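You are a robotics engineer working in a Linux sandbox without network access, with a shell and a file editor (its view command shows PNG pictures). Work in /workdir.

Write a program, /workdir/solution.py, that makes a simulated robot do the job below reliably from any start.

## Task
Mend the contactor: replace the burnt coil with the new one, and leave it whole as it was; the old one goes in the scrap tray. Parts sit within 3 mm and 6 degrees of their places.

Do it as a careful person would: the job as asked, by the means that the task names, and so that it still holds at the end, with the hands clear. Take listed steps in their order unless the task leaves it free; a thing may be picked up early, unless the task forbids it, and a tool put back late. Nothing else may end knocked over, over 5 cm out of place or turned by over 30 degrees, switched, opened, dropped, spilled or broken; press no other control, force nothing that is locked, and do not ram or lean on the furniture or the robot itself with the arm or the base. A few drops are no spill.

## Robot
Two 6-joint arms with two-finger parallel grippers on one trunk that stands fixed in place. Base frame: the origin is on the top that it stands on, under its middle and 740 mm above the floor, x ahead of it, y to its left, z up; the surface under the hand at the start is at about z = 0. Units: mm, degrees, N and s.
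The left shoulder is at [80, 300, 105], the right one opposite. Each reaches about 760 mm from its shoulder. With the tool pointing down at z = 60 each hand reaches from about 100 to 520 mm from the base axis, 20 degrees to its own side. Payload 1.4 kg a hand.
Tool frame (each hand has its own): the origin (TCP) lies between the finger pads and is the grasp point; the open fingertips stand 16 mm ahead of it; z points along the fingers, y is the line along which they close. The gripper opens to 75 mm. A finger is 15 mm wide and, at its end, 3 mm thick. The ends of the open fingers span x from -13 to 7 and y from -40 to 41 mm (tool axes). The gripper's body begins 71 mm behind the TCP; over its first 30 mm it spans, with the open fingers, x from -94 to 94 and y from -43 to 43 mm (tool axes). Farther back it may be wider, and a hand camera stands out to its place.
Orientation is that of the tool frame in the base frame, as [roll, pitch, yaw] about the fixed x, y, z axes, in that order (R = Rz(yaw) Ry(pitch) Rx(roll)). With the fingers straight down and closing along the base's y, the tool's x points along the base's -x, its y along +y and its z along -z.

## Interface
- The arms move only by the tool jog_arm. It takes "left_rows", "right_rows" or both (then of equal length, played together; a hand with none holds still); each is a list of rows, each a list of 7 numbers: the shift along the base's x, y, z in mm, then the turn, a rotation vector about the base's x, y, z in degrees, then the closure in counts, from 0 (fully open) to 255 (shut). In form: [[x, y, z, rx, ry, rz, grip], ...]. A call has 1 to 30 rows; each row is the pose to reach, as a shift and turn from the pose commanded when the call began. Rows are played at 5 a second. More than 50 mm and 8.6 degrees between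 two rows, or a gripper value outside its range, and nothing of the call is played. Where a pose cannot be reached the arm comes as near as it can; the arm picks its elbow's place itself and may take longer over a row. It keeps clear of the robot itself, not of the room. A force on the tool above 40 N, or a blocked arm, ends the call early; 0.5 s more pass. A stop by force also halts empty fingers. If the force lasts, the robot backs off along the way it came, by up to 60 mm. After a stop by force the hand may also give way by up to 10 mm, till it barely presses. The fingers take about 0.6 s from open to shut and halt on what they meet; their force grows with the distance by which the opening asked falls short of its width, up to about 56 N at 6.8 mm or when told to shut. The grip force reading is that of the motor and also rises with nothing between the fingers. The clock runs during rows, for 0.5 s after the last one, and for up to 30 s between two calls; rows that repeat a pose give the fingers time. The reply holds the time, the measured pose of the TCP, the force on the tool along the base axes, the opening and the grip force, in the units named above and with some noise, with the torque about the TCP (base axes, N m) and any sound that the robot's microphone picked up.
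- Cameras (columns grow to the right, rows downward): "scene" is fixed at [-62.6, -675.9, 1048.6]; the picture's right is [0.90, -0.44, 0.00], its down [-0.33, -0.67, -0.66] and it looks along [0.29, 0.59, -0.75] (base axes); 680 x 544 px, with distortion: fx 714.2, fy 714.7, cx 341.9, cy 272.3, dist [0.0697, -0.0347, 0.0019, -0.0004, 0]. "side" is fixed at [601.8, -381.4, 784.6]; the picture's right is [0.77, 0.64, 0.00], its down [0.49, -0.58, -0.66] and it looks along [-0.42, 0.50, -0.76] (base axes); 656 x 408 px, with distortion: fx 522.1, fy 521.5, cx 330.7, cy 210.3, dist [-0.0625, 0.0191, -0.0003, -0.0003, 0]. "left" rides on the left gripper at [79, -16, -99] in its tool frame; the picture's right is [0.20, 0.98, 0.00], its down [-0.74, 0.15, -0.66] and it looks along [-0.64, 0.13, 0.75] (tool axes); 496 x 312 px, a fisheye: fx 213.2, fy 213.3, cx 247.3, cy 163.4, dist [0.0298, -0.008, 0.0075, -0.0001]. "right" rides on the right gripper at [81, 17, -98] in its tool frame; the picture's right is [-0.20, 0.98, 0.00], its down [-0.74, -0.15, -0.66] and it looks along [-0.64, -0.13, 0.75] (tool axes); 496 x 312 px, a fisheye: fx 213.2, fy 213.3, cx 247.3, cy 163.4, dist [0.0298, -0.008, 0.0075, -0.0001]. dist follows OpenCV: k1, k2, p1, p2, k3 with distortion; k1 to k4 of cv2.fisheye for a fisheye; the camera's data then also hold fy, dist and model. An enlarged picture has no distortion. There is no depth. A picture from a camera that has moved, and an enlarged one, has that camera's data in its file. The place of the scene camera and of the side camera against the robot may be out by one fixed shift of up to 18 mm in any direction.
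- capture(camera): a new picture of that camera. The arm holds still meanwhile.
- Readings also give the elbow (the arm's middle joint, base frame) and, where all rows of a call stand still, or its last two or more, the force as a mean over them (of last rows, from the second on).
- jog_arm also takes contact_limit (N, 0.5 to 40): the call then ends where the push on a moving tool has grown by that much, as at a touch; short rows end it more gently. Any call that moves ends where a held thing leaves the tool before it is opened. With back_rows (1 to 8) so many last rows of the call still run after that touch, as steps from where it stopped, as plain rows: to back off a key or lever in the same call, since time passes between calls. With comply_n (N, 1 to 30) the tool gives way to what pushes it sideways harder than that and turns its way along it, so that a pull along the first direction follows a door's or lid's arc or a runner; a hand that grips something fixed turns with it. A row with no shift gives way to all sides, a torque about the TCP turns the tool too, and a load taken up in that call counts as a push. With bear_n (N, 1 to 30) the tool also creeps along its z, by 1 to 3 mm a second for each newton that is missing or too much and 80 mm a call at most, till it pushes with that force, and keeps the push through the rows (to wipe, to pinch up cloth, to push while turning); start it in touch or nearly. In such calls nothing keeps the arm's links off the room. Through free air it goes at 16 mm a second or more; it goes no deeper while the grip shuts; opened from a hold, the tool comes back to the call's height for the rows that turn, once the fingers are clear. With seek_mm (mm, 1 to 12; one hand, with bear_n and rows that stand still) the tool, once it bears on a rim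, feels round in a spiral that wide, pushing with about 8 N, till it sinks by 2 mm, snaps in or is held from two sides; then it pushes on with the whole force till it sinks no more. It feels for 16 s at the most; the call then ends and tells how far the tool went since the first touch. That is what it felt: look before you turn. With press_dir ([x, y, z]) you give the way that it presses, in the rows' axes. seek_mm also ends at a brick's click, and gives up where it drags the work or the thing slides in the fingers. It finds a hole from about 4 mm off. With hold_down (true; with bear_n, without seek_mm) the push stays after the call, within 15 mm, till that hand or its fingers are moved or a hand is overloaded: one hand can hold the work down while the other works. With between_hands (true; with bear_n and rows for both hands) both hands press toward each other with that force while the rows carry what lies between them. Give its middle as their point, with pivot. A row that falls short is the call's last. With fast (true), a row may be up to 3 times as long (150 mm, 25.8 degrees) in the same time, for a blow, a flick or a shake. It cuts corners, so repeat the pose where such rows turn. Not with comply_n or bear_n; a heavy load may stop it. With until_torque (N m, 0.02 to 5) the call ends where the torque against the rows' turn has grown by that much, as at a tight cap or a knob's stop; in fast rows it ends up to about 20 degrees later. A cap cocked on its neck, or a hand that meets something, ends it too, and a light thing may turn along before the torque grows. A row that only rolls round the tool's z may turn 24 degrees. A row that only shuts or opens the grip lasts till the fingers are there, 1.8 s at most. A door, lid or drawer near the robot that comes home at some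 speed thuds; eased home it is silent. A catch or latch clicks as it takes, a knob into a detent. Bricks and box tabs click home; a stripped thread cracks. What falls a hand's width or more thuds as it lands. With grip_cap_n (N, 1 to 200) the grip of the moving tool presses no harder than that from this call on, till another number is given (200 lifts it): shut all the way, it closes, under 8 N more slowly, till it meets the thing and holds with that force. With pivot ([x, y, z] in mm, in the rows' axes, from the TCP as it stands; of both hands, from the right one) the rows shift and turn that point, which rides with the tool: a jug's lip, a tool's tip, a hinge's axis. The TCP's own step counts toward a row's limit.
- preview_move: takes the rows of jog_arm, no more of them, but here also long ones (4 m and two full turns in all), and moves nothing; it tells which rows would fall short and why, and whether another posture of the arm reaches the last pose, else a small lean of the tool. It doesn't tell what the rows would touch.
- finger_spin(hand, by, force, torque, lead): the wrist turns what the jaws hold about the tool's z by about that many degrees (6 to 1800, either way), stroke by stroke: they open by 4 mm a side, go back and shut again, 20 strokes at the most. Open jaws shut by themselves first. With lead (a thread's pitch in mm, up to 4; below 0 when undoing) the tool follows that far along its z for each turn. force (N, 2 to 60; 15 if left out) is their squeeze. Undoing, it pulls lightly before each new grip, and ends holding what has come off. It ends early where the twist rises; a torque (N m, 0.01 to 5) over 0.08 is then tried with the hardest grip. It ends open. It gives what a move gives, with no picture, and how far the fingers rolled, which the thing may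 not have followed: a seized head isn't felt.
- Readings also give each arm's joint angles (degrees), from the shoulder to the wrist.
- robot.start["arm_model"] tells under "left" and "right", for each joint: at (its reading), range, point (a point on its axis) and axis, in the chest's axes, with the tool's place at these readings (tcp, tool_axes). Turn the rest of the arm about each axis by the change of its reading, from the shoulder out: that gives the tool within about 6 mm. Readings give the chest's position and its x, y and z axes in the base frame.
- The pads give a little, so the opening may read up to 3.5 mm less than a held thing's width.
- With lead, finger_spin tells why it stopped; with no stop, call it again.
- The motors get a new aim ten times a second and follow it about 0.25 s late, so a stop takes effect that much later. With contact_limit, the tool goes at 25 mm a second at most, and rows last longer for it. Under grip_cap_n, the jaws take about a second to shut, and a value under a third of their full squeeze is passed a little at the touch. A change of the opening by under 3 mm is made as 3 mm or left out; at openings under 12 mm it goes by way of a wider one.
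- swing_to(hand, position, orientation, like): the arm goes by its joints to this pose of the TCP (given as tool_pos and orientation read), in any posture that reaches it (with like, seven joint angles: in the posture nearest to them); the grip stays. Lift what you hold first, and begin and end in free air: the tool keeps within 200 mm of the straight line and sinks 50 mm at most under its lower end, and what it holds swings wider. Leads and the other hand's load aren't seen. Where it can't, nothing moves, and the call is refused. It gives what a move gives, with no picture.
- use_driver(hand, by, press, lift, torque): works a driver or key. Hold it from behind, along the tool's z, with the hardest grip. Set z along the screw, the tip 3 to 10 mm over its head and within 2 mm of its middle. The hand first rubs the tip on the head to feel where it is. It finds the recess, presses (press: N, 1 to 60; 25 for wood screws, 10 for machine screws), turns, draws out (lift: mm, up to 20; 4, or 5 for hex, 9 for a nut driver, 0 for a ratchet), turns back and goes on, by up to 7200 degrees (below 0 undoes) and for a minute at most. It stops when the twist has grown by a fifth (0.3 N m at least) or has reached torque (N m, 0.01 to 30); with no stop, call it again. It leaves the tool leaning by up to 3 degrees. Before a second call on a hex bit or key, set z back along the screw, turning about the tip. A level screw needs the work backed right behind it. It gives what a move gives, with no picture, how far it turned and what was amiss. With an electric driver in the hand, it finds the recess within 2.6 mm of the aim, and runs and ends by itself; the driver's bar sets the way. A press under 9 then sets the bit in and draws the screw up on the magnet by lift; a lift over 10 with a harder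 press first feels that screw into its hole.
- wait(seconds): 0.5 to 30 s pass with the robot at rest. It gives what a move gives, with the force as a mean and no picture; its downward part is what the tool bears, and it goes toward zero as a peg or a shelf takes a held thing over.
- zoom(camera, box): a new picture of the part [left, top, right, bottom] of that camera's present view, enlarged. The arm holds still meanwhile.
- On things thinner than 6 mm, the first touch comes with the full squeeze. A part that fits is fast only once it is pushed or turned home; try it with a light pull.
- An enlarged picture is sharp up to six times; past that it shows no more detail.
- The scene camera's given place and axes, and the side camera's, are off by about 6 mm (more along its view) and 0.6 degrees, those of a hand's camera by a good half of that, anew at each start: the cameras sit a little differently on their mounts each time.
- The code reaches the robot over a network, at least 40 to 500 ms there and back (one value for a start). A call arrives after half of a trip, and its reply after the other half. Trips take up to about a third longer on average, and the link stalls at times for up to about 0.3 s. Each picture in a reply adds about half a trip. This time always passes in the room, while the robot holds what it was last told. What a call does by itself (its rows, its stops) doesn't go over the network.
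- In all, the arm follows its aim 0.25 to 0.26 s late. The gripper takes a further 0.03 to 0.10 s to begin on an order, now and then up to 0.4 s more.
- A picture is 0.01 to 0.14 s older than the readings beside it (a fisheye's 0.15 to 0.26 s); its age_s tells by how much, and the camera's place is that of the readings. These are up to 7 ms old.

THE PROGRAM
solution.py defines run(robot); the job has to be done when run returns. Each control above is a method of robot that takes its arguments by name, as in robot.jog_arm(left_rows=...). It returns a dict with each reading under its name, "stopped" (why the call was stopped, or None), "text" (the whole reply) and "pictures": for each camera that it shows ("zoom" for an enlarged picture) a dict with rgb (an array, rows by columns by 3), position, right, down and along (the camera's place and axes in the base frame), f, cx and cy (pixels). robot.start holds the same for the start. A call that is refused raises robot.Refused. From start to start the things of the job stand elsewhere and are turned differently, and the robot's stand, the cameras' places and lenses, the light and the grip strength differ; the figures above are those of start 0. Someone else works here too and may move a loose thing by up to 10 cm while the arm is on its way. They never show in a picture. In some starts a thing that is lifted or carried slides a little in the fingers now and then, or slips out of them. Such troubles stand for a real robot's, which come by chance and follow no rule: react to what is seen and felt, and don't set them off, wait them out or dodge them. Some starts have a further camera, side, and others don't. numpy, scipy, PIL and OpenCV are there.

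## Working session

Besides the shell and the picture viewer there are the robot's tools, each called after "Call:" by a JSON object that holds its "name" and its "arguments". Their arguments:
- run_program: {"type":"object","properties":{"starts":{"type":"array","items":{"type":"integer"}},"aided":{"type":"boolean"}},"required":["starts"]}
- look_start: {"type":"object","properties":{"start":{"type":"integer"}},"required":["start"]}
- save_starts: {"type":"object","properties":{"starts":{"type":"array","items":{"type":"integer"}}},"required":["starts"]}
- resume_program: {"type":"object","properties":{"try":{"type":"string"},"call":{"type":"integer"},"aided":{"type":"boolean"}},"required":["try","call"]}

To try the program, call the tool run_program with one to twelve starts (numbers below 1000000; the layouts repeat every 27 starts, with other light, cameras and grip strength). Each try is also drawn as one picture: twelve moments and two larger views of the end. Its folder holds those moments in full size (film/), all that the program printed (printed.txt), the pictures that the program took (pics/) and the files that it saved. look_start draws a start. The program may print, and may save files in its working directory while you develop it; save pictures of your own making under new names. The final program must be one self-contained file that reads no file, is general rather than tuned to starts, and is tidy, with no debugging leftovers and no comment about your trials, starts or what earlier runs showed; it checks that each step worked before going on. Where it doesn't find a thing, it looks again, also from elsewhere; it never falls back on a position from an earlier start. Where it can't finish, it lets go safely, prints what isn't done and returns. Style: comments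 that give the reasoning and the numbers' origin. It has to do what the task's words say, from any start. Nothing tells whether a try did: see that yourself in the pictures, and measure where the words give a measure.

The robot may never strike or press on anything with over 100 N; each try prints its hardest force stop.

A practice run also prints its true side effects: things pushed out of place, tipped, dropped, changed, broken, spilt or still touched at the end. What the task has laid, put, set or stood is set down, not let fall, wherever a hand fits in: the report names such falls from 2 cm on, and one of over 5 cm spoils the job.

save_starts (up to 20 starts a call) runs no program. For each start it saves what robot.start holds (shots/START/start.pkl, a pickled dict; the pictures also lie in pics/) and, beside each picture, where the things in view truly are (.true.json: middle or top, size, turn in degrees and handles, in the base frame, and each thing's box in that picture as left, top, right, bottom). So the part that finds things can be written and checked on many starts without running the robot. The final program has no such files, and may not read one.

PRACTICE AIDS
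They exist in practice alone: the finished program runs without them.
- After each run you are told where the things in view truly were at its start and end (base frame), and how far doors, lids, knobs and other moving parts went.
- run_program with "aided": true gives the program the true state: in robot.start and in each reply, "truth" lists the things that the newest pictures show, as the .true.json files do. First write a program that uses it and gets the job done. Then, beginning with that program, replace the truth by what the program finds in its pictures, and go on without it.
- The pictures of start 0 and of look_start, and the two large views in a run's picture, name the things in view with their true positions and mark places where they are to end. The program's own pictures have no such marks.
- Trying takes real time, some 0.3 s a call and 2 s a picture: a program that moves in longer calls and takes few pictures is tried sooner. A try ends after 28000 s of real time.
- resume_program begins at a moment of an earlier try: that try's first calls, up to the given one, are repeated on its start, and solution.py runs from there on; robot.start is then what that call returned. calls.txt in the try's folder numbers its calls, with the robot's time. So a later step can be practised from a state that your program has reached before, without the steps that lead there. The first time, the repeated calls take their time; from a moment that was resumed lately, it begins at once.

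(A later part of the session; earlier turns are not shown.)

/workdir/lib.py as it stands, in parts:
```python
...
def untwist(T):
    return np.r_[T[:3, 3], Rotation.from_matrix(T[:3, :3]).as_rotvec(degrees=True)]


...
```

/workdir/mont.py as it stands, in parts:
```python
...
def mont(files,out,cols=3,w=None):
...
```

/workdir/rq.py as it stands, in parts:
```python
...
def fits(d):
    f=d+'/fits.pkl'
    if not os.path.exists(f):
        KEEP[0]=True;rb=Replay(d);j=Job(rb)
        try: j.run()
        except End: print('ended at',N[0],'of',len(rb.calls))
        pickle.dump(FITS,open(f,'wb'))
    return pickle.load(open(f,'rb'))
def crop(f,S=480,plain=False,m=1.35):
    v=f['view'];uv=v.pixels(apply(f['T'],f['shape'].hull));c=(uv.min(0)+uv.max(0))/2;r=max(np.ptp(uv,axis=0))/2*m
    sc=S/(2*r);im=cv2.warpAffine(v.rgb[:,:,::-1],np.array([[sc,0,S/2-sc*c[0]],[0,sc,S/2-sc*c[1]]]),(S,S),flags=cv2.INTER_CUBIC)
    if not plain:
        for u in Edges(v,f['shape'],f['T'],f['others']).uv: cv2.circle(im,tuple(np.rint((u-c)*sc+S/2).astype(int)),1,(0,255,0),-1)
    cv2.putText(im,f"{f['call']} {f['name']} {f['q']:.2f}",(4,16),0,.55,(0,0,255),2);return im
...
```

```bash
cd /workdir && cat src/g_planner.py; cat solution.py; cat build.py
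```

```text
# ----------------------------------------------------------------------------------------------
# Planning: which hand, which grasp, where to set a part down, and the way there.
# ----------------------------------------------------------------------------------------------

FREE_AIR = 12  # mm between a hand, or its load, and anything else before it may leave its upright path
SPARE = 1.5  # mm and degrees that a plan keeps in reserve, as a part never sits in the fingers quite as planned
CRUISE = 48  # mm over the table in between: that clears the tray and the coils wherever they have been moved

# The upright path to a grasp: how far the hand must rise from it, empty and loaded, and how wide it can open.
Column = namedtuple("Column", "empty loaded opening")
# Where a part may go: poses, their costs, and a test of a pose's index that is too slow to make for all.
Goals = namedtuple("Goals", "place poses costs suits", defaults=[lambda k: True])


def hand_balls(side):
    """Centres and radii of balls that fill the gripper's body, the camera on its stick and the wrist."""
    return np.array([(x, y, -77, 10) for x in range(-88, 3, 18) for y in (-38, -13, 13, 38)]
                    + [(x, y, -96, 20) for x in (-76, -44, -12) for y in (-26, 26)]
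                    + [(30, -5 * side, -92, 12), (55, -11 * side, -95, 12), (79, -16 * side, -99, 20)]
                    + [(-44, 0, z, 45) for z in (-130, -170, -210, -250)], float)


class Planner:
    def __init__(self, bench, hands):
        self.bench, self.hands = bench, hands
        self.random = np.random.default_rng(0)
        self.mishaps = []  # where the tool was at each trouble since a part last got to its place

    def room(self, points, but=None):
        """Each point's distance from the table and the things."""
        return np.minimum(self.bench.clearance(points, but), points[..., 2])

    def body_room(self, hand, q):
        """For each posture, the least distance of hand and forearm from the things and the waiting arm."""
        balls = hand_balls(hand.side)
        forearm = carried(twist(hand.error[:6]) @ hand.arm.links(q)[2], np.linspace(*hand.arm.points[2:4], 6))
        centres = np.concatenate([carried(hand.tool_at(q), balls[:, :3]), forearm], axis=1)
        # The waiting arm takes up two corners of the table: one for its foot and elbow, one for its hand.
        waiting = np.min([np.maximum(centres[..., 0] - x, y + hand.side * centres[..., 1])
                          for x, y in ((140, 200), (200, 335))], axis=0)
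        return (np.minimum(self.room(centres), waiting) - np.r_[balls[:, 3], [50] * 6]).min(1)

    def strain(self, hand, tools, spare):
        """What these poses cost: nearness to a joint's limit, a stretched or folded elbow, a joint turned far."""
        q = hand.joints_for(tools)
        slack, elbow = hand.slack(q), q[..., 2]
        cost = (np.maximum(10 - slack, 0) / 3 + np.maximum(80 - elbow, 0) / 7 + np.maximum(elbow - 115, 0) / 5
                + np.maximum(q[..., 0] - 55, 0) / 8 + (q[..., 5] / 60) ** 2 + ((q[..., 4] - 90) / 40) ** 2)
        # The next plan should not be the one that has just failed: not within 40 mm and 20 degrees of it.
        for T in self.mishaps:
            apart = ((tools - T) ** 2 * (4, 4, 4, 40.0 ** -2)).sum((1, 2))
            cost += 8 * np.exp(-apart) + self.random.random(cost.shape)
        return np.where(slack > 1.5 + spare, cost, np.inf)

    def column(self, hand, part, T, grasp, width, spare):
        """The Column for this grasp of the part at T; None where it is blocked or out of reach."""
        lifts = np.arange(0, 135, 5)
        tools = np.array([raised(T @ grasp, lift) for lift in lifts])
        tools = tools[:np.cumprod(np.isfinite(self.strain(hand, tools, spare))).sum()]
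        if len(tools) < 3:
            return None
        was, part.T = part.T, T
        try:
            body = self.body_room(hand, hand.joints_for(tools))
            if body[0] < 2 + 2 * spare:
                return None
            shut, load = (self.room(carried(tools, points), part).min(1)
                          for points in (finger_points(round(width)), apply(inv(grasp), part.skin)))
            # 10 mm free on each side of the part, or less where something stands near.
            for opening in (round(min(width + gap, FULL_OPENING)) for gap in (20, 13, 8)):
                wide = self.room(carried(tools, finger_points(opening)), part).min(1)
                span = np.vstack([np.linspace((0, -opening / 2, 16), (0, opening / 2, 16), 9), finger_points(opening)])
                over = part.distance(carried(tools, span)).min(1)
                tops = [np.min(rooms, axis=0) >= FREE_AIR for rooms in ((body, wide, over), (body, shut, load))]
                way = slice(0, max(top.argmax() for top in tops) + 1)
                if (all(top.any() for top in tops) and body[way].min() >= 2 + 2 * spare
                        and min(wide[way].min(), shut[way].min()) >= 0.8 + spare / 2):
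                    return Column(*(lifts[top.argmax()] for top in tops), opening)
        finally:
            part.T = was
        return None

    @staticmethod
    def downward(part, T):
        """Indices of the grasps that come from above, within 55 degrees, and close about level."""
        tools = T @ part.grasps
        return np.flatnonzero((tools[:, 2, 2] < -0.57) & (np.abs(tools[:, 2, 1]) < 0.57))

    def spots(self, part):
        """Places of bare mat with room for the part and the fingers, and what each costs."""
        bench, radius = self.bench, size((part.shape.high - part.shape.low)[:2]) / 2
        bare = CELL * cv2.distanceTransform(np.pad(bench.bare, 1).astype(np.uint8), cv2.DIST_L2, 5)[1:-1, 1:-1]
        points = CELLS[::6, ::6][(bare[::6, ::6] > radius + 12) & (CELLS[::6, ::6, 0] < 520)]
        gap = bench.clearance(points + (0, 0, 4), but=part) - radius
        offset = apply(inv(bench.base.T), points)
        # Close by, but not crowded, and not where the camera hangs while a hand is in the contactor.
        cost = (np.linalg.norm(offset, axis=1) / 60 + np.maximum(80 - gap, 0) / 12
                + 4 * ((np.abs(offset[:, 1]) < 90) & (offset[:, 0] > -220)) + np.maximum(offset[:, 0] - 30, 0) / 30)
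        return points[gap > 25], cost[gap > 25]

    def goals(self, part, place, lies):
        """Goals for the part in its seat, or in one of these lies in the tray or on the table."""
        if place == "seat":
            turns = np.arange(0, 360, part.symmetry)
            # Even the round spring goes back as it was, where that is no trouble.
            return Goals(place, np.array([self.bench.seat(part) @ spin(0, 0, turn) for turn in turns]),
                         part.round * np.minimum(turns, 360 - turns) / 20)
        if place == "tray":
            points, costs = apply(self.bench.tray.T, [(0, 0, 3), (30, 0, 3), (-30, 0, 3)]), np.array([0, 3, 3])
        else:
            points, costs = self.spots(part)
        headed = np.array([spin(0, 0, turn) @ lie for lie in lies for turn in range(0, 360, 30)])
        poses = np.tile(headed, (len(points), 1, 1))
        poses[:, :3, 3] += np.repeat(points, len(headed), axis=0)
        return Goals(place, poses, np.repeat(costs, len(headed)))

    def destination(self, hand, part, grasp, width, goals, spare):
        """The cheapest of these goals that the hand reaches with this grasp, as (cost, pose, column), or None."""
        possible = np.flatnonzero(np.isfinite(goals.costs) & (goals.poses[:, 2] @ grasp[:, 2] < -0.57))
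        if len(possible):
            costs = goals.costs[possible] + self.strain(hand, goals.poses[possible] @ grasp, spare)
            for k in np.argsort(costs)[:min(np.isfinite(costs).sum(), 30)]:
                T = goals.poses[possible[k]]
                column = goals.suits(possible[k]) and self.column(hand, part, T, grasp, width, spare)
                if column:
                    return costs[k] + (width + 20 - column.opening) / 4, T, column
        return None

    def stops(self, part, rests, onward, slanted=False):
        """Goals on the table, in these rests, from which one new grasp takes the part to the onward goals."""
        grips = [(hand, part.grasps[k], part.widths[k]) for hand in self.hands for rest in rests
                 for k in self.random.permutation(self.downward(part, rest))[:60 // len(rests)]]
        grips = [(hand, *grip) for hand, *grip in grips if self.destination(hand, part, *grip, onward, SPARE)]
        pairs = [(lie, rest) for rest in rests for lie in (part.toppling(rest) if slanted else [rest])]
        released, settled = (self.goals(part, "table", lies) for lies in zip(*pairs))
        strains = np.array([self.strain(hand, settled.poses @ grasp, SPARE) for hand, grasp, _ in grips]
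                           + [np.full(len(settled.poses), np.inf)])

        @lru_cache(maxsize=None)
        def suits(k):
            return any(self.column(grips[j][0], part, settled.poses[k], *grips[j][1:], SPARE)
                       for j in np.argsort(strains[:, k])[:6] if np.isfinite(strains[j, k]))
        return Goals("table", released.poses, released.costs + strains.min(0), suits)

    def stages(self, part, T, place):
        """Where a part that lies as in T may go next, best first: to its place, or to a stop on the way."""
        upright, lie = part.rests[:1], max(part.rests, key=lambda rest: rest[2, :3] @ T[2, :3])
        final = self.goals(part, place, upright)
        yield final
        if lean(T) < 45:
            if place != "table":
                yield self.stops(part, upright, final)
            return
        # A fallen part is stood up by quarter turns, after a stop that gives it the heading for that.
        standing = self.goals(part, "table", upright + part.toppling(upright[0]))
        yield standing
        if place == "tray":
            yield self.goals(part, place, [lie])
        if lean(T) > 120:
            standing = self.stops(part, [rest for rest in part.rests if 60 < lean(rest) < 120], standing, slanted=True)
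            yield standing
        yield self.stops(part, [lie], standing)

    def best_grip(self, part, place, spare):
        """The hand and grasp with which the part comes nearest to its place, as (hand, grasp, width, column)."""
        usable = self.downward(part, part.T)
        choices = [(cost + part.awkward[k], hand, part.grasps[k], part.widths[k]) for hand in self.hands
                   for k, cost in zip(usable, self.strain(hand, part.T @ part.grasps[usable], spare)) if cost < np.inf]
        choices.sort(key=lambda choice: choice[0])

        @lru_cache(maxsize=None)
        def column(k):
            return self.column(choices[k][1], part, part.T, *choices[k][2:], spare)
        for goals in self.stages(part, part.T, place) if any(map(column, range(len(choices)))) else ():
            found = []
            for k, (cost, hand, grasp, width) in enumerate(choices[:200]):
                end = column(k) and self.destination(hand, part, grasp, width, goals, spare)
                if end:
                    found.append((cost + end[0] + (width + 20 - column(k).opening) / 4, k))
                if len(found) == 8:
                    break
            if found:
                k = min(found)[1]
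                return *choices[k][1:], column(k)
        return None

    def taking(self, part, place):
        """The best grip; failing that a tighter one, or one that only brings the part to a better spot."""
        for aim, spare in product(dict.fromkeys((place, "table")), (SPARE, 0.3)):
            grip = self.best_grip(part, aim, spare)
            if grip:
                return grip
        part.known = False  # it may have been seen wrongly
        raise Trouble(f"no hand can get at the {part.name}")

    def leaving(self, hand, place):
        """Where the hand takes its load, as (place, pose, column)."""
        part = hand.load
        stages = [self.stages(part, hand.tool @ hand.hold, aim) for aim in dict.fromkeys((place, "table"))]
        # One that has turned too far in the fingers for all that is laid down in any way.
        for goals in chain(*stages, [self.goals(part, "table", part.rests)]):
            end = self.destination(hand, part, inv(hand.hold), hand.width, goals, 0)
            if end:
                return goals.place, *end[1:]
        raise Trouble(f"there is no place for the {part.name}")

    def lacking(self, hand):
        """How far a hand must still rise to be in free air, give or take what its readings are off by."""
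        lifts = np.arange(0, 135, 3)
        room = self.room(carried(np.array([raised(hand.tool, lift) for lift in lifts]), hand.skin)).min(1)
        return lifts[(room > FREE_AIR - 4).argmax()]

    def route(self, hand, goal):
        """Joint angles along a free way to these; with less room to spare only where there is no other."""
        points = hand.skin

        def measure(q):
            tools = hand.tool_at(q)
            X = carried(tools, points)
            return tools[:, :3, 3], np.minimum(self.room(X).min(1), self.body_room(hand, q)), X[..., 2].min(1)
        ends = np.array([hand.q, goal])
        ends_at, ends_room, ends_low = measure(ends)
        for comfort in (1, 0.5, 0):
            def free(q):
                """Away from both ends the way keeps 25 mm of room, as the arm cuts corners, and its height."""
                at, room, low = measure(q)
                away = comfort * np.linalg.norm(at[:, None] - ends_at, axis=2)
                aside = comfort * np.linalg.norm((at[:, None] - ends_at)[..., :2], axis=2)
                return ((room >= np.minimum((np.minimum(ends_room, FREE_AIR) - 2 + away / 5).min(1), 10 + 15 * comfort))
                        & (low >= np.minimum((ends_low - 3 + aside).min(1), comfort * np.clip(ends_low[1] - 3, CRUISE, 100))))
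            path = self.search(hand, ends, free)
            if path is not None:
                return path
        raise Trouble("no free way")

    @staticmethod
    def search(hand, ends, free):
        """A short and low path between two postures, or None.

        Postures above and beside the direct way are the nodes of a graph. Its shortest path is checked,
        and blocked legs are struck out till one is free.
        """
        def leg(a, b):
            """1.5 degrees of a joint move the tool by about 10 mm."""
            return np.linspace(a, b, int(np.abs(b - a).max() / 1.5) + 2)[1:]
        if free(leg(*ends)).all():
            return leg(*ends)
        direct = hand.tool_at(np.linspace(*ends, 7))
        heights = np.r_[direct[:, 2, 3].min() + np.array([0, 20, 40, 60, 80, 105, 135, 170, 220]), direct[[0, -1], 2, 3] + 15]
        offsets = [(0, 0), (60, 0), (-60, 0), (0, 60), (0, -60), (-60, 100 * hand.side)]
        q = hand.joints_for(np.array([shift(x, y, z - T[2, 3]) @ T for T in direct for z in heights for x, y in offsets]))
        q = hand.within_limits(np.vstack([ends, q]), 2)
        nodes = np.vstack([ends, q[free(q)]])
        at = hand.tool_at(nodes)[:, :3, 3]
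        length = np.linalg.norm(at[:, None] - at, axis=2) + np.linalg.norm(nodes[:, None] - nodes, axis=2)
        # What is carried high falls far if it slips. Legs join neighbours only, so that most of them are free.
        cost = 10 + length * (1 + (at[:, None, 2] + at[:, 2]) / 300)
        cost[length > 60 + length[0, 1] / 4] = np.inf
        checked = set()
        for _ in range(200):
            towards_goal, way = dijkstra(cost, indices=1, return_predecessors=True)[1], [0]
            if towards_goal[0] < 0:
                break
            while way[-1] != 1:
                way.append(towards_goal[way[-1]])
            for a, b in set(zip(way, way[1:])) - checked:
                if free(leg(nodes[a], nodes[b])).all():
                    checked.add((a, b))
                else:
                    cost[a, b] = cost[b, a] = np.inf
            if checked.issuperset(zip(way, way[1:])):
                return np.vstack([leg(nodes[a], nodes[b]) for a, b in zip(way, way[1:])])
        return None


import sys;sys.path.insert(0,'/workdir')
from dev2 import *
def run(robot):
    spy=Spy(robot)
    try: Job(spy).run()
    except End: print('CUT by the dev watchdog')
    finally: spy.dump();log('real',time.time()-spy.t0,'cpu',time.process_time())
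import glob,sys
txt=''.join(open(f).read() for f in sorted(glob.glob('/workdir/src/*.py')))
open('/workdir/lib.py','w').write(txt)
if len(sys.argv)>1: open('/workdir/solution.py','w').write(txt.rstrip()+'\n')
```

```bash
cd /workdir && cat rq.py sm.py sq.py dev2.py; ls runs | tail -12; grep -n -i "tray" runs/029_start3/log.txt | head -40
```

```text
"""python3 rq.py run shape calls... : cached replay; crops round the fitted shape"""
import sys;from dev2 import *
def fits(d):
    f=d+'/fits.pkl'
    if not os.path.exists(f):
        KEEP[0]=True;rb=Replay(d);j=Job(rb)
        try: j.run()
        except End: print('ended at',N[0],'of',len(rb.calls))
        pickle.dump(FITS,open(f,'wb'))
    return pickle.load(open(f,'rb'))
def crop(f,S=480,plain=False,m=1.35):
    v=f['view'];uv=v.pixels(apply(f['T'],f['shape'].hull));c=(uv.min(0)+uv.max(0))/2;r=max(np.ptp(uv,axis=0))/2*m
    sc=S/(2*r);im=cv2.warpAffine(v.rgb[:,:,::-1],np.array([[sc,0,S/2-sc*c[0]],[0,sc,S/2-sc*c[1]]]),(S,S),flags=cv2.INTER_CUBIC)
    if not plain:
        for u in Edges(v,f['shape'],f['T'],f['others']).uv: cv2.circle(im,tuple(np.rint((u-c)*sc+S/2).astype(int)),1,(0,255,0),-1)
    cv2.putText(im,f"{f['call']} {f['name']} {f['q']:.2f}",(4,16),0,.55,(0,0,255),2);return im
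if __name__=='__main__':
    F=fits(sys.argv[1]);ims=[]
    for c in sys.argv[3:]:
        G=[f for f in F if f['call']==int(c.rstrip('p')) and f['name']==sys.argv[2]]
        if G: ims.append(crop(max(G,key=lambda f:f['q']),plain=c[-1]=='p',m=1.9 if sys.argv[2]=='SPRING' else 1.3))
    mont(ims,'v/a.png',3)
"""summary of the latest runs: python3 sm.py first [last]"""
import sys,glob,re,os
a=int(sys.argv[1]);b=int(sys.argv[2]) if len(sys.argv)>2 else 10**6
for d in sorted(glob.glob('/workdir/runs/*'),key=lambda d:int(os.path.basename(d).split('_')[0])):
    n=int(os.path.basename(d).split('_')[0])
    if not a<=n<=b or not os.path.exists(d+'/log.txt'): continue
    L=open(d+'/log.txt').read().split('\n');part='';out=[];last=None
    for l in L:
        m=re.search(r'> take (.*) t=',l)
        if m: part=m.group(1)
        if '!!' in l and 'TROUBLE' in l or 'REFUSED' in l or 'thud' in l:
            t=re.sub(r'; the commanded.*|!! (TROUBLE in )?|stopped in row \d+ \(\w+ hand\): ','',l)[:90]+f' <{part}>'
            if t.split(']',1)[1]!=last: out.append(t)
            last=t.split(']',1)[1]
    hands=''.join(m.group(1) for l in L for m in [re.search(r'taking (\w)',l)] if m)
    print(os.path.basename(d),hands,'snap' if any('snap' in l for l in L) else '-');[print('   ',o) for o in out[:6]]
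"""sequence of a run"""
import sys,re
for d in sys.argv[1:]:
    o=[]
    for l in open(d+'/log.txt'):
        n=l.split(']')[0][1:]
        m=re.search(r'> (take|find) (\w+)',l)
        if m: o.append(f"| {n}{'?' if m.group(1)=='find' else ' '}{m.group(2)[:4]}")
        m=re.search(r'leaving (\w+)',l)
        if m: o.append(m.group(1)[:2])
        if 'TROUBLE' in l: o.append('!!')
        m=re.search(r'in seat .* False (.*)',l)
        if m and len(o) and o[-1]=='se': o.append(re.sub(r'\s+',' ',m.group(1)))
    print(d[5:],' '.join(o))
import sys,pickle,time,os,glob;sys.path.insert(0,'/workdir')
import lib
from lib import *
from dv import draw,mont,load,plot
np.set_printoptions(precision=2,suppress=True,linewidth=220)
LIMIT=[900,1200];LOG=[None];N=[0];CALLS=[];FITS=[];T0=[0]
def log(*a):
    if LOG[0]: print(f'[{N[0]}]',*a,file=LOG[0],flush=True)
NAMES={id(getattr(lib,n)):n for n in 'BASE COVER CARRIER NEW_COIL OLD_COIL SPRING TRAY WHOLE'.split()}
def lean_reply(r):
    r=dict(r);r['pictures']={k:{a:b for a,b in p.items() if a!='rgb'} for k,p in r.get('pictures',{}).items()};return r
class Spy:
    def __init__(s,rb):
        s.rb,s.start,s.Refused=rb,rb.start,rb.Refused;LOG[0]=open('log.txt','w');s.t0=time.time()
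    def __getattr__(s,name):
        f=getattr(s.rb,name)
        def g(**k):
            if N[0]>LIMIT[0] or time.time()-s.t0>LIMIT[1]: raise End()
            try: r=f(**k)
            except s.Refused as e: log('!! REFUSED',name,e,str(k)[:300]);raise
            N[0]+=1;CALLS.append((name,k,lean_reply(r)));T0[0]=r.get('time',T0[0])
            extra=[l for l in r['text'].split('\n') if 'sound' in l or 'hear' in l]
            if r['stopped'] or extra: log(f'!! {name}',r['stopped'],extra)
            return r
        return g
    def dump(s): pickle.dump((lean_reply(s.start),CALLS),open('calls.pkl','wb'))
class End(BaseException): pass
class Replay:
    class Refused(Exception): pass
    def __init__(s,d,until=10**9,out=None):
        s.start,s.calls=pickle.load(open(d+'/calls.pkl','rb'));s.until=until;N[0]=0;LOG[0]=out;FITS.clear()
        rd=lambda f:cv2.imread(f)[:,:,::-1].copy()
        for c,p in s.start['pictures'].items(): p['rgb']=rd(f'{d}/pics/000_{c}.png')
        s.files=[f for f in sorted(glob.glob(d+'/pics/*.png'),key=lambda f:int(os.path.basename(f).split('_')[0])) if '/000_' not in f];s.rd=rd
    def __getattr__(s,name):
        def g(**k):
            if N[0]>=min(len(s.calls),s.until) or s.calls[N[0]][0]!=name: raise End()
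            r=lean_reply(s.calls[N[0]][2]);N[0]+=1
            for p in r['pictures'].values(): p['rgb']=s.rd(s.files.pop(0))
            return r
        return g
KEEP=[False]
_fit=Fit.__init__
def fit(self,view,shape,guess,spread,others=(),about=np.eye(4),wide=1):
    _fit(self,view,shape,guess,spread,others,about,wide)
    n=NAMES.get(id(shape),'fingers')
    log(f'    fit {n} q={self.quality:.2f} n={self.count} f={view.f:.0f} d={untwist(inv(guess)@self.T).round(1)}')
    if KEEP[0]: FITS.append(dict(call=N[0],name=n,view=view,shape=shape,guess=guess,T=self.T,q=self.quality,spread=spread,about=about,wide=wide,others=others))
Fit.__init__=fit
def show(f,scale=1,guess=False):
    im=draw(f['view'],[(f['shape'],f['guess' if guess else 'T'])],scale,f['others'])
    cv2.putText(im,f"{f['call']} {f['name']} {f['q']:.2f}",(4,16),0,.55,(0,0,255),2);return im
def chartpic(b,name=None):
    im=np.zeros(b.bare.shape+(3,),np.uint8);im[b.bare]=(180,120,60)
    for t in b.standing():
        m=t.distance(CELLS+(0,0,max(2,t.T[2,3]+1)))<0
        im[m]=im[m]//2+np.array((0,0,120) if t.name=='something' else (0,120,0),np.uint8)
    im=cv2.resize(im[::-1,::-1],None,fx=2,fy=2,interpolation=cv2.INTER_NEAREST)
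    if name: cv2.imwrite(name,im)
    return im
def wrap(cls,name,after=None):
    f=getattr(cls,name)
    def g(self,*a,**k):
        d=' '.join(getattr(x,'name',x) if hasattr(x,'name') or isinstance(x,str) else '' for x in a)
        if not after: log(f'> {name} {d} t={T0[0]}')
        try: r=f(self,*a,**k)
        except Trouble as e:
            if not getattr(e,'seen',0): e.seen=1;log(f'!! TROUBLE in {name}: {e}')
            raise
        if after: log(after(self,r,*a,**k))
        return r
    setattr(cls,name,g)
for n in 'take put find insert set_down press recover survey steer unload pick_out tip_in'.split(): wrap(Job,n)
def _st(h,r,goal,pace=0,free=0): return f'  straight {h.name[0]} to {goal[:3,3].round(1)} short {r.round(1)} F {h.force} w {h.width}'
wrap(Hand,'straight',_st);wrap(Hand,'nudge',lambda h,r,g,p:f'  nudge z {g[2,3]:.1f} short {between(h.tool,g).round(1)} F {h.force} fr {h.friction[:,1:3].ravel().round(1)}')
wrap(Hand,'lower',lambda h,r,most,push=0:f'  lower {most:.1f} held={r} z {(h.tool@h.hold)[2,3]:.1f} F {h.force}')
wrap(Hand,'bear',lambda h,r,f:f'  bear {f.round(1)} z {h.tool[2,3]:.1f} lean {lean(h.tool@h.hold):.1f} F {h.force} M {h.reply[h.name+"_ft_torque"]}')
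wrap(Hand,'feel_round',lambda h,r:f'  feel z {(h.tool@h.hold)[2,3]:.1f}')
wrap(Hand,'shut',lambda h,r,f:f'  shut w {h.width}')
wrap(Planner,'taking',lambda p,r,part,place:f'  taking {r[0].name} q={r[0].joints_for(part.T@r[1]).round()} grasp={untwist(r[1]@spin(0,180,0)).round()} w={r[2]} {tuple(map(int,r[3]))}')
wrap(Planner,'leaving',lambda p,r,h,place:f'  leaving {r[0]} {untwist(r[1]).round()} q={h.joints_for(r[1]@inv(h.hold)).round()} hold={untwist(inv(h.hold)@spin(0,180,0)).round(1)}')
wrap(Planner,'route',lambda p,r,h,q:f'  route {h.name} n={len(r)} top={h.tool_at(r)[:,2,3].max():.0f}')
_is=Job.is_in
def is_in(self,part,place):
    r=_is(self,part,place)
    if place=='seat' and part.known and N[0]!=getattr(part,'ln',0) and not setattr(part,'ln',N[0]) and size(part.T[:2,3]-self.bench.base.T[:2,3])<20: log(f'  in seat {part.name} {r}',untwist(inv(part.like(self.bench.seat(part),part.T))@part.T).round(1))
    return r
Job.is_in=is_in
_gb=lib.gap_between
def gb(*a):
    r=_gb(*a);log(f'    gap {r[0]:.2f} {r[1]:.2f}');return r
lib.gap_between=gb
wrap(Hand,'rise',lambda h,r,z:f'  rise to {z:.1f} got {h.tool[2,3]:.1f} slack {h.slack(h.q):.1f}')
wrap(Planner,'lacking',lambda p,r,h:f'  lacking {r}')
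wrap(Job,'carry',lambda j,r,h,q:f'  carry {r}')
026_start18
026_start19
026_start4
026_start9
027_start19
028_start19
029_start0
029_start12
029_start14
029_start2
029_start3
029_start4
31:[31] > find scrap tray t=73.4
33:[32] > pick_out right scrap tray    t=77.9
36:[35] > pick_out right scrap tray    t=82.3
37:[36]     fit TRAY q=0.95 n=467 f=480 d=[ 0.3  1.5  1.2  0.1 -0.1 -1.7]
38:[36]     fit TRAY q=0.95 n=467 f=480 d=[-0.3 -1.5  1.2 -0.1  0.1 -1.7]
39:[36]     fit TRAY q=0.95 n=467 f=480 d=[ 1.3 -0.1  1.2  0.1 -0.1 13.3]
40:[36]     fit TRAY q=0.95 n=467 f=480 d=[-1.3  0.1  1.2 -0.1  0.1 13.3]
41:[37]     fit TRAY q=0.94 n=465 f=640 d=[ 0.1 -0.1  0.7  0.1 -0.2  0. ]
42:[37]     fit TRAY q=0.94 n=465 f=640 d=[ 0.2 -0.   0.5  0.  -0.1  0. ]
171:[143] > take burnt coil tray t=249.8
193:[155] > put right tray t=273.8
205:[173] > take burnt coil tray t=300.8
223:[186] > put right tray t=321.4
231:[188]   leaving tray [ 264. -312.    4.    0.    0.   90.] q=[ -3.   9. 119.  67.  91.  -3.] hold=[  0.    1.7  42.   15.4  15.3 -89. ]
262:[195] > take burnt coil tray t=331.9
282:[210] > put right tray t=359.6
284:[210]   leaving tray [ 279. -313.   23.   -1.  -90.   -1.] q=[ -3.  11. 121.  64.  90.  -2.] hold=[  6.    0.   20.8   0.2 110.6  -0.1]
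289:[214]     fit TRAY q=0.47 n=375 f=385 d=[-2.6  3.   0.2  1.8 -1.8  1. ]
290:[214] > pick_out right scrap tray   t=366.2
291:[215]     fit TRAY q=0.61 n=380 f=170 d=[ 1.6  0.7  0.1  1.4 -0.4 -1.2]
292:[215]     fit TRAY q=0.61 n=380 f=170 d=[-1.6 -0.7  0.1 -1.4  0.4 -1.2]
293:[215]     fit TRAY q=0.61 n=380 f=170 d=[ 1.4  1.1  0.1  1.5 -0.3 13.8]
294:[215]     fit TRAY q=0.61 n=380 f=170 d=[-1.4 -1.1  0.1 -1.5  0.3 13.8]
295:[216]     fit TRAY q=0.49 n=380 f=387 d=[ 0.4  3.3 -0.3  0.9 -1.3  0.3]
296:[216]     fit TRAY q=0.36 n=367 f=387 d=[3.1 2.5 2.  1.4 0.2 0.4]
309:[235] > find scrap tray t=397.3
310:[235] > pick_out right scrap tray   t=397.3
313:[239] > pick_out right scrap tray    t=407.5
314:[240]     fit TRAY q=0.92 n=481 f=320 d=[ 0.5 -0.1  0.1  0.2  0.1 -1.4]
315:[240]     fit TRAY q=0.92 n=481 f=320 d=[-0.5  0.1  0.1 -0.2 -0.1 -1.4]
316:[240]     fit TRAY q=0.94 n=481 f=320 d=[ 2.8  2.1  0.2  0.2 -0.  13.5]
317:[240]     fit TRAY q=0.95 n=483 f=320 d=[-2.9 -2.1  0.1 -0.2  0.  13.5]
318:[241]     fit TRAY q=0.94 n=461 f=643 d=[ 0.4  0.1 -0.6  0.2  0.5 -0.1]
319:[241]     fit TRAY q=0.94 n=461 f=643 d=[-0.8  0.4 -0.5  0.1  0.4  0. ]
320:[241] > take burnt coil tray t=407.5
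334:[252] > put right tray t=429.2
346:[270] > take burnt coil tray t=459.2
366:[280] > take burnt coil tray t=475.4
386:[293] > put right tray t=493.0
388:[293]   leaving tray [ 264. -311.    3.    0.    0.    0.] q=[ -4.  13. 119.  64.  91.  -3.] hold=[-1.7  0.1 26.7 -0.5 20.4  0. ]
```

```bash
cd /workdir && python3 rq.py runs/029_start3 TRAY 214 214p 216 216p 241 241p
```

```text
(no output)
```

View /workdir/v/a.png

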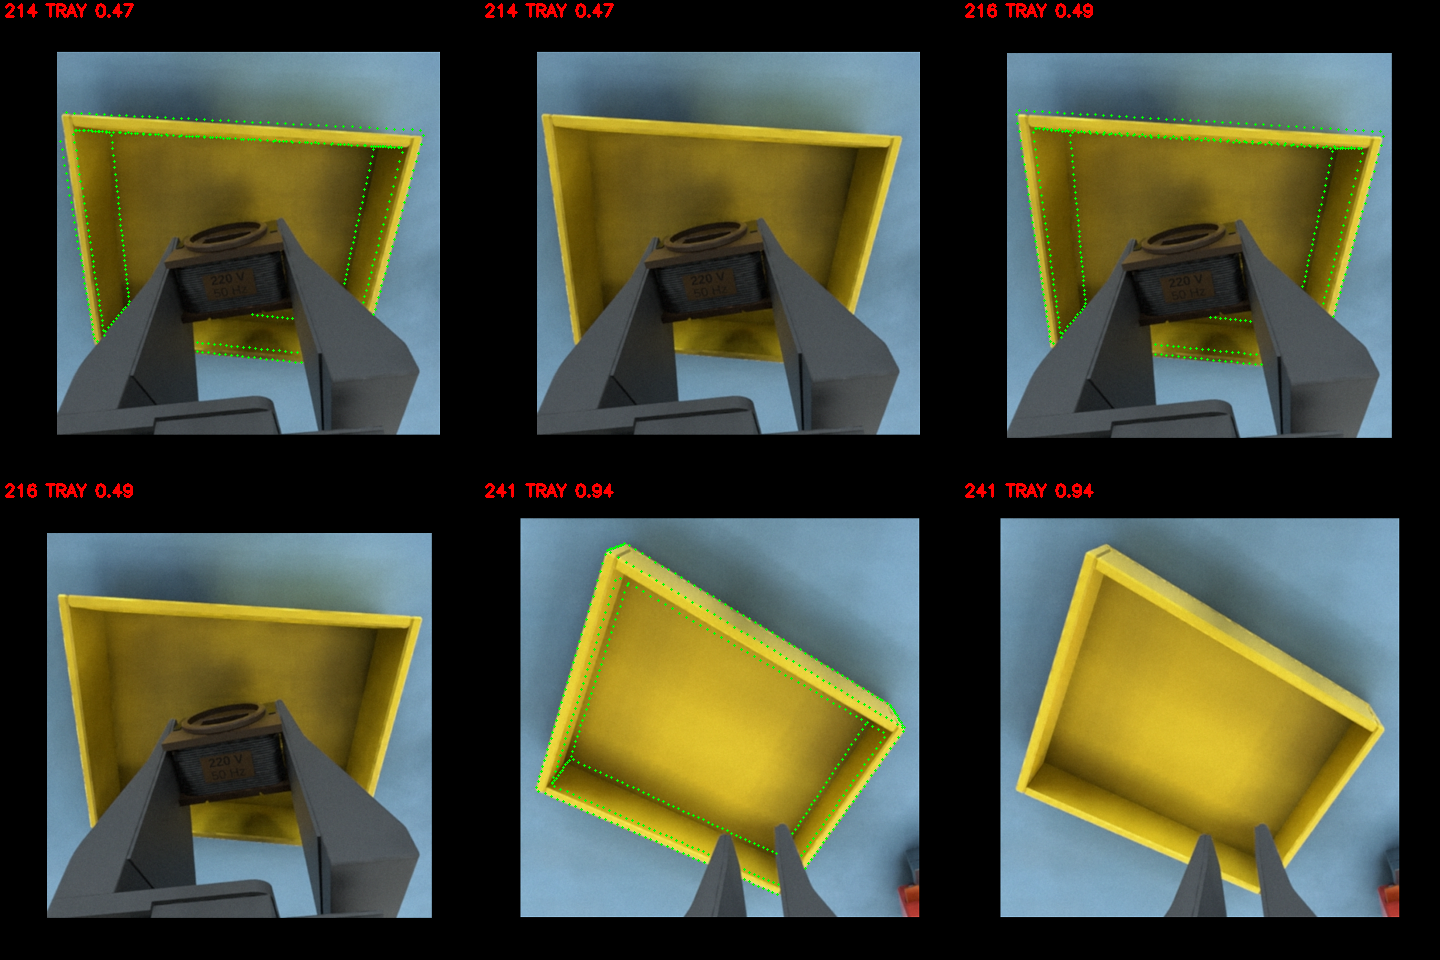

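```bash
cd /workdir && awk -F'[][]' '$2>=143 && $2<=216' runs/029_start3/log.txt | cut -c1-190 | head -130
```

```text
[143]     fit SPRING q=0.87 n=576 f=634 d=[-0.4 -0.1 -0.3  1.1 -1.8  0.4]
[143] > take burnt coil tray t=249.8
[143]   taking right q=[ 52.  17. 101.  47. 102.  50.] grasp=[ -5.   0.  24.   0. -15.   0.] w=46 (35, 55, 66)
[143]   in seat burnt coil True [ 0.  0.  0.  0.  0. -0.]
[143]   route right n=42 top=100
[146]     fit BASE q=0.96 n=1098 f=416 d=[-0.9 -2.1  0.1 -0.3  0.2  0. ]
[146]     fit OLD_COIL q=0.78 n=372 f=416 d=[-0.5 -0.7  0.1 -0.4  0.3 -0.4]
[146]     gap 1.09 -0.06
[147]   straight r to [305.1 -16.   79.4] short [ 1.1  0.4 -1.1 -0.  -0.1  0.1] F [0.6 0.9 0.9] w 66.0
[148]   straight r to [305.1 -16.   46.4] short [ 0.6  0.7  0.8  0.3 -0.2  0.1] F [-0.1  1.3 -0.1] w 66.0
[148] > steer right burnt coil    t=264.1
[149]     fit BASE q=0.94 n=1100 f=346 d=[ 0.6 -0.8 -0.1 -0.1 -0.  -0.2]
[149]     fit OLD_COIL q=0.70 n=338 f=346 d=[ 0.4 -0.  -0.2  0.3  0.1  0.1]
[149]     gap 1.59 1.52
[150]   nudge z 44.2 short [ 0.5 -0.1 -1.4  0.5  0.3  0.5] F [0.1 1.3 0. ] fr [-0.9 -0.4  0.5  0.5]
[151]     fit BASE q=0.94 n=1113 f=347 d=[-0.2 -0.1 -0.2 -0.1 -0.  -0. ]
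[151]     fit OLD_COIL q=0.70 n=341 f=347 d=[-0.  -0.   0.  -0.1 -0.1 -0.1]
[151]     gap 0.47 1.57
[152]   shut w 45.6
[153]   straight r to [305.4 -16.3  52.6] short [-0.   0.2  1.1 -0.  -0.1  0. ] F [-1.2 -1.5 -2.3] w 45.6
[154]   straight r to [305.4 -16.3 100.6] short [ 0.2  0.9  2.2  0.4 -0.3 -0.1] F [ 0.8  0.8 -1.3] w 45.6
[155]     fit OLD_COIL q=0.84 n=657 f=431 d=[-0.7 -0.1  0.2  0.3  0.3  0.1]
[155]     fit BASE q=0.97 n=1029 f=431 d=[ 0.7 -0.   0.1  0.   0.   0.1]
[155] > put right tray t=273.8
[155]   lacking 0
[155]   leaving table [ 430. -332.    0.    0.    0.    0.] q=[ -5.  12. 112.  36.  90.  -5.] hold=[ -5.    0.1  25.5  -0.7 -15.4  -0.5]
[155]   route right n=43 top=121
[158]     fit OLD_COIL q=0.87 n=658 f=525 d=[ 0.2 -0.   0.1 -0.2 -0.4 -0.2]
[159]   carry True
[160]     fit OLD_COIL q=0.86 n=658 f=525 d=[-0. -0.  0. -0. -0. -0.]
[161] > set_down right  t=287.1
[162]   straight r to [ 425.  -332.    33.5] short [ 0.2 -0.7  0.7 -0.1  0.  -0. ] F [-0.9 -0.7 -1.8] w 45.6
[170]   lower 25.0 held=True z -1.8 F [0.2 0.  0.3]
[172]   rise to 58.9 got 62.2 slack 27.1
[173]     fit OLD_COIL q=0.84 n=605 f=605 d=[ 1.7 -0.8 -1.  -0.5 -2.1  0.2]
[173] > take burnt coil tray t=300.8
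[173]   taking right q=[-20.  25. 101.  55.  72.  69.] grasp=[  0.   2.  27.  16.  16. -89.] w=38 (35, 15, 58)
[173]   route right n=51 top=74
[176]     fit OLD_COIL q=0.90 n=577 f=646 d=[-4.8 -2.4 -0.6  0.3  1.1  0.3]
[176]     gap 4.09 -0.01
[177]   straight r to [ 425.7 -332.    59.1] short [-2.2  0.9 -2.   0.1  0.7 -0. ] F [ 1.5 -1.   0.1] w 58.5
[178]   straight r to [ 425.7 -332.    26.1] short [ 0.6  0.3  0.4  0.1 -0.1 -0. ] F [-1.3  0.5 -0.2] w 58.5
[178] > steer right burnt coil    t=312.3
[179]     fit OLD_COIL q=0.88 n=480 f=522 d=[-0.7  0.7 -0.8  0.1  0.3  0.1]
[179]     gap 1.74 2.50
[181]   nudge z 23.6 short [-0.6  0.4  0.1 -0.1 -0.2  0.1] F [ 0.1 -0.6 -1.2] fr [-1.  -0.7  0.6  0.4]
[182]     fit OLD_COIL q=0.90 n=571 f=516 d=[ 0.1  0.1  0.3 -0.1 -0.1 -0. ]
[182]     gap 1.44 -0.04
[183]   shut w 37.7
[184]   straight r to [ 426.3 -332.6   30.3] short [-1.3  1.6  1.5  0.1  0.1  0.1] F [ 1.5  0.3 -1.8] w 37.7
[185]   straight r to [ 426.3 -332.6   38.3] short [-1.  -0.  -0.5  0.4  0.4 -0.2] F [-1.   1.   0.2] w 37.4
[186]     fit OLD_COIL q=0.35 n=473 f=515 d=[ 0.5  0.7 -5.6  0.   0.4 -0.1]
[186]     fit OLD_COIL q=0.80 n=456 f=515 d=[  0.5  -0.4 -15.7   0.5   0.6  -0.1]
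[186] > put right tray t=321.4
[186]   lacking 12
[187]   rise to 54.8 got 52.7 slack 25.8
[188]     fit OLD_COIL q=0.64 n=461 f=573 d=[-0.  -0.  -0.3  0.1 -0.3 -0.1]
[188]     fit OLD_COIL q=0.64 n=461 f=573 d=[ 0.  -0.  -0.3  0.1 -0.3 -0.1]
[188]     fit OLD_COIL q=0.64 n=460 f=573 d=[-0.1 -0.1  9.7  0.1 -0.4 -0.1]
[188]     fit OLD_COIL q=0.65 n=460 f=573 d=[-0.2 -0.1 19.7  0.2 -0.4 -0.1]
[188]   lacking 0
[188]   leaving tray [ 264. -312.    4.    0.    0.   90.] q=[ -3.   9. 119.  67.  91.  -3.] hold=[  0.    1.7  42.   15.4  15.3 -89. ]
[188]   route right n=53 top=112
[189] !! jog_arm stopped in row 12 (right hand): the held thing left the tool; the commanded pose is now the measured one []
[189] !! TROUBLE in carry: stopped in row 12 (right hand): the held thing left the tool; the commanded pose is now the measured one
[189] > recover  t=327.7
[192]   rise to 132.0 got 133.6 slack 5.7
[192] > find burnt coil t=331.9
[192] > pick_out right burnt coil   t=331.9
[193]     fit OLD_COIL q=0.42 n=424 f=408 d=[ 0.1  5.2  1.  -0.6 -0.6  1.9]
[193]     fit OLD_COIL q=0.42 n=424 f=408 d=[-0.1 -5.2  1.   0.6  0.6  1.9]
[193]     fit OLD_COIL q=0.35 n=417 f=408 d=[ -2.5  -0.3   0.3  -0.3  -0.  -13.1]
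[193]     fit OLD_COIL q=0.42 n=423 f=408 d=[  0.9  -4.8   1.    0.7   0.6 -13.1]
[193]     fit OLD_COIL q=0.47 n=422 f=408 d=[-0.8 -4.3 -3.3  2.8  2.2 -2.2]
[193]     fit OLD_COIL q=0.60 n=327 f=408 d=[ 1.9 -0.7 -1.6 -4.7 -2.7 -3.2]
[193]     fit OLD_COIL q=0.23 n=546 f=408 d=[-3.7  3.5 -7.8  1.4  6.2  1.9]
[193]     fit OLD_COIL q=0.31 n=657 f=408 d=[  3.2   5.8   2.5  -7.9   3.2 -14.4]
[193]     fit OLD_COIL q=0.28 n=482 f=408 d=[ 1.1  6.6  5.3  4.5  8.6 -4.9]
[193]     fit OLD_COIL q=0.51 n=466 f=408 d=[ -1.1   1.6   4.6  -0.    7.8 -24.7]
[193]     fit OLD_COIL q=0.50 n=555 f=408 d=[-0.4 -3.3  1.5 -3.7  8.5 -0.3]
[194]     fit OLD_COIL q=0.53 n=499 f=939 d=[ 0.7  5.8  5.2  1.9 -0.   0.1]
[194]     fit OLD_COIL q=0.58 n=424 f=939 d=[ 0.1 -1.8 -0.5 -5.4 -0.2 -0.1]
[194]     fit OLD_COIL q=0.68 n=485 f=408 d=[ 3.9  8.4 -1.6  0.7 -1.  -5.8]
[194]     fit OLD_COIL q=0.90 n=445 f=408 d=[ 1.9 -2.8 -1.5  3.1 -0.2 -0.3]
[194]     fit OLD_COIL q=0.71 n=485 f=408 d=[  3.4  -6.    0.6   1.1 -10.4 -10.2]
[194]     fit OLD_COIL q=0.91 n=450 f=408 d=[-1.9  4.3 -1.2 -6.2  0.2 -0.3]
[194]     fit OLD_COIL q=0.75 n=366 f=408 d=[-3.9 -8.2 -2.   0.1  9.7  1.8]
[194]     fit OLD_COIL q=0.62 n=491 f=408 d=[-1.   6.1  2.5 -0.  -1.2  3.2]
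[194]     fit OLD_COIL q=0.68 n=489 f=408 d=[ -0.4  -5.    2.8  -0.9 -10.3  10.3]
[194]     fit OLD_COIL q=0.67 n=489 f=408 d=[-2.6 -5.1  2.7  1.   9.6 10.5]
[195]     fit OLD_COIL q=0.75 n=438 f=955 d=[-0.6  0.4  0.1 -0.2  0.5  0.1]
[195]     fit OLD_COIL q=0.74 n=439 f=955 d=[-0.1  0.1  0.1 -0.  -0.   0. ]
[195] > take burnt coil tray t=331.9
[195]   taking right q=[-4. 32. 93. 72. 92. -6.] grasp=[  7.   0.  21.   0. 110.   0.] w=46 (45, 15, 66)
[195]   route right n=34 top=132
[198]     fit OLD_COIL q=0.72 n=571 f=700 d=[-0.1  2.2  0.6  0.  -1.1 -0.1]
[198]     gap 2.57 -0.12
[199]   straight r to [ 355.7 -328.7   68.8] short [ 1.4 -0.2 -0.3  0.1 -0.1  0. ] F [0.3 0.3 0.3] w 65.6
[200]   straight r to [ 355.7 -328.7   25.8] short [-0.4 -0.7 -2.3 -0.   0.1  0. ] F [-1.5  0.   0. ] w 65.6
[200] > steer right burnt coil    t=348.9
[201]     fit OLD_COIL q=0.80 n=606 f=542 d=[-0.7  0.2  0.1 -0.1  0.   0.1]
[201]     gap 0.68 4.99
[203]   nudge z 23.4 short [ 0.1  0.2  1.5  0.1 -0.8 -0.1] F [ 0.1 -0.6 -0.2] fr [-0.8 -0.7  1.   0.4]
[204]     fit OLD_COIL q=0.80 n=605 f=522 d=[ 0.3  0.1  0.1  0.1 -0.1 -0.1]
[204]     gap 0.55 -1.73
[205]   nudge z 23.5 short [-0.3  0.4  1.2  0.3 -0.8  0.1] F [ 0.1 -0.2  0.2] fr [-0.9 -0.7  1.   0.4]
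[206]     fit OLD_COIL q=0.78 n=605 f=522 d=[-0.  -0.4  0.2 -0.1  0.1  0. ]
[206]     gap 0.55 -1.17
[207]   shut w 45.6
[208]   straight r to [ 356.  -329.1   29.3] short [-2.   0.2  2.9  0.1  0.4 -0.1] F [ 1.4 -0.3 -1.2] w 45.6
[209]   straight r to [ 356.  -329.1   37.3] short [-2.1 -0.1  2.6 -0.1  0.5  0. ] F [ 2.9 -0.3 -1.9] w 45.6
[210]     fit OLD_COIL q=0.78 n=606 f=522 d=[-0.2 -0.3 -0.1 -0.2 -0.   0.4]
[210] > put right tray t=359.6
[210]   lacking 0
[210]   leaving tray [ 279. -313.   23.   -1.  -90.   -1.] q=[ -3.  11. 121.  64.  90.  -2.] hold=[  6.    0.   20.8   0.2 110.6  -0.1]
[210]   route right n=30 top=95
[212]     fit OLD_COIL q=0.83 n=606 f=523 d=[ 0.   0.1  0.1  0.   0.2 -0.2]
[213]   carry True
[214]     fit OLD_COIL q=0.74 n=609 f=385 d=[-0.4 -0.3 -0.2 -0.2  0.   0.7]
[214]     fit TRAY q=0.47 n=375 f=385 d=[-2.6  3.   0.2  1.8 -1.8  1. ]
[214] > pick_out right scrap tray   t=366.2
[215]     fit TRAY q=0.61 n=380 f=170 d=[ 1.6  0.7  0.1  1.4 -0.4 -1.2]
[215]     fit TRAY q=0.61 n=380 f=170 d=[-1.6 -0.7  0.1 -1.4  0.4 -1.2]
[215]     fit TRAY q=0.61 n=380 f=170 d=[ 1.4  1.1  0.1  1.5 -0.3 13.8]
[215]     fit TRAY q=0.61 n=380 f=170 d=[-1.4 -1.1  0.1 -1.5  0.3 13.8]
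[216]     fit TRAY q=0.49 n=380 f=387 d=[ 0.4  3.3 -0.3  0.9 -1.3  0.3]
[216]     fit TRAY q=0.36 n=367 f=387 d=[3.1 2.5 2.  1.4 0.2 0.4]
[216] > put right table t=366.2
[216]   lacking 0
[216]   leaving table [ 334. -563.   19.  -71.  -68.  -71.] q=[-54.  39.  80.  72.  78.  35.] hold=[  6.4   0.2  20.9   0.8 110.4  -0.3]
```

```bash
cd /workdir && for d in runs/026* runs/029*; do echo $d $(grep -A3 "carry True\|put .* tray" $d/log.txt | grep "fit TRAY" | sed 's/.*\(q=[0-9.]*\) n=[0-9]* f=[0-9]* d=/\1/' | tr -s ' ' | head -4); done; grep -h "fit TRAY" runs/026*/log.txt | awk '{print $4}' | sort | uniq -c | head -40
```

```text
runs/026_start11
runs/026_start12
runs/026_start13
runs/026_start14
runs/026_start15
runs/026_start16
runs/026_start17
runs/026_start18
runs/026_start19
runs/026_start4
runs/026_start9
runs/029_start0 q=0.87[ 3.1 -1.1 1.9 0.4 0.8 0. ]
runs/029_start12
runs/029_start14
runs/029_start2 q=0.93[ 5.1 0.5 0.9 0.7 0.6 -0. ]
runs/029_start3 q=0.47[-2.6 3. 0.2 1.8 -1.8 1. ]
runs/029_start4 q=0.86[-0.6 0.9 -0.4 -0.1 0.1 0.3]
      2 q=0.71
      1 q=0.75
      1 q=0.76
      1 q=0.77
      2 q=0.80
      1 q=0.81
      1 q=0.82
      5 q=0.83
      1 q=0.85
      1 q=0.86
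      1 q=0.87
      1 q=0.89
      2 q=0.91
      6 q=0.92
     13 q=0.93
     20 q=0.94
     10 q=0.95
```

```bash
cd /workdir && cat > t47.py <<'E'
from rq import *
F=fits('runs/029_start3')
for f in F:
    if f['name']=='TRAY' and f['call'] in(214,):
        S=f['spread'];print('spread',np.sqrt(np.diag(S@S.T)))
        for sp in [(6,6,3,2,2,5),(6,6,6,3,3,5)]:
            g=Fit(f['view'],lib.TRAY,f['guess'],sp,f['others'],f['about'],2)
            print(g.quality,g.count,untwist(inv(f['guess']@f['about'])@g.T@f['about']))
ims=[crop(max([f for f in F if f['call']==c and f['name']=='OLD_COIL'],key=lambda f:f['q']),plain=p) for c,p in ((195,0),(198,0),(198,1),(206,0),(206,1),(212,0))]
mont(ims,'v/a.png',3)
E
python3 t47.py
```

```text
spread [4.78 4.22 1.62 0.87 0.97 5.1 ]
0.6713286713286714 375 [-2.63 -1.76 -0.6   1.43 -0.08  1.08]
0.3602941176470588 377 [-3.83 -3.87  1.57  7.11 -0.22  0.52]
```

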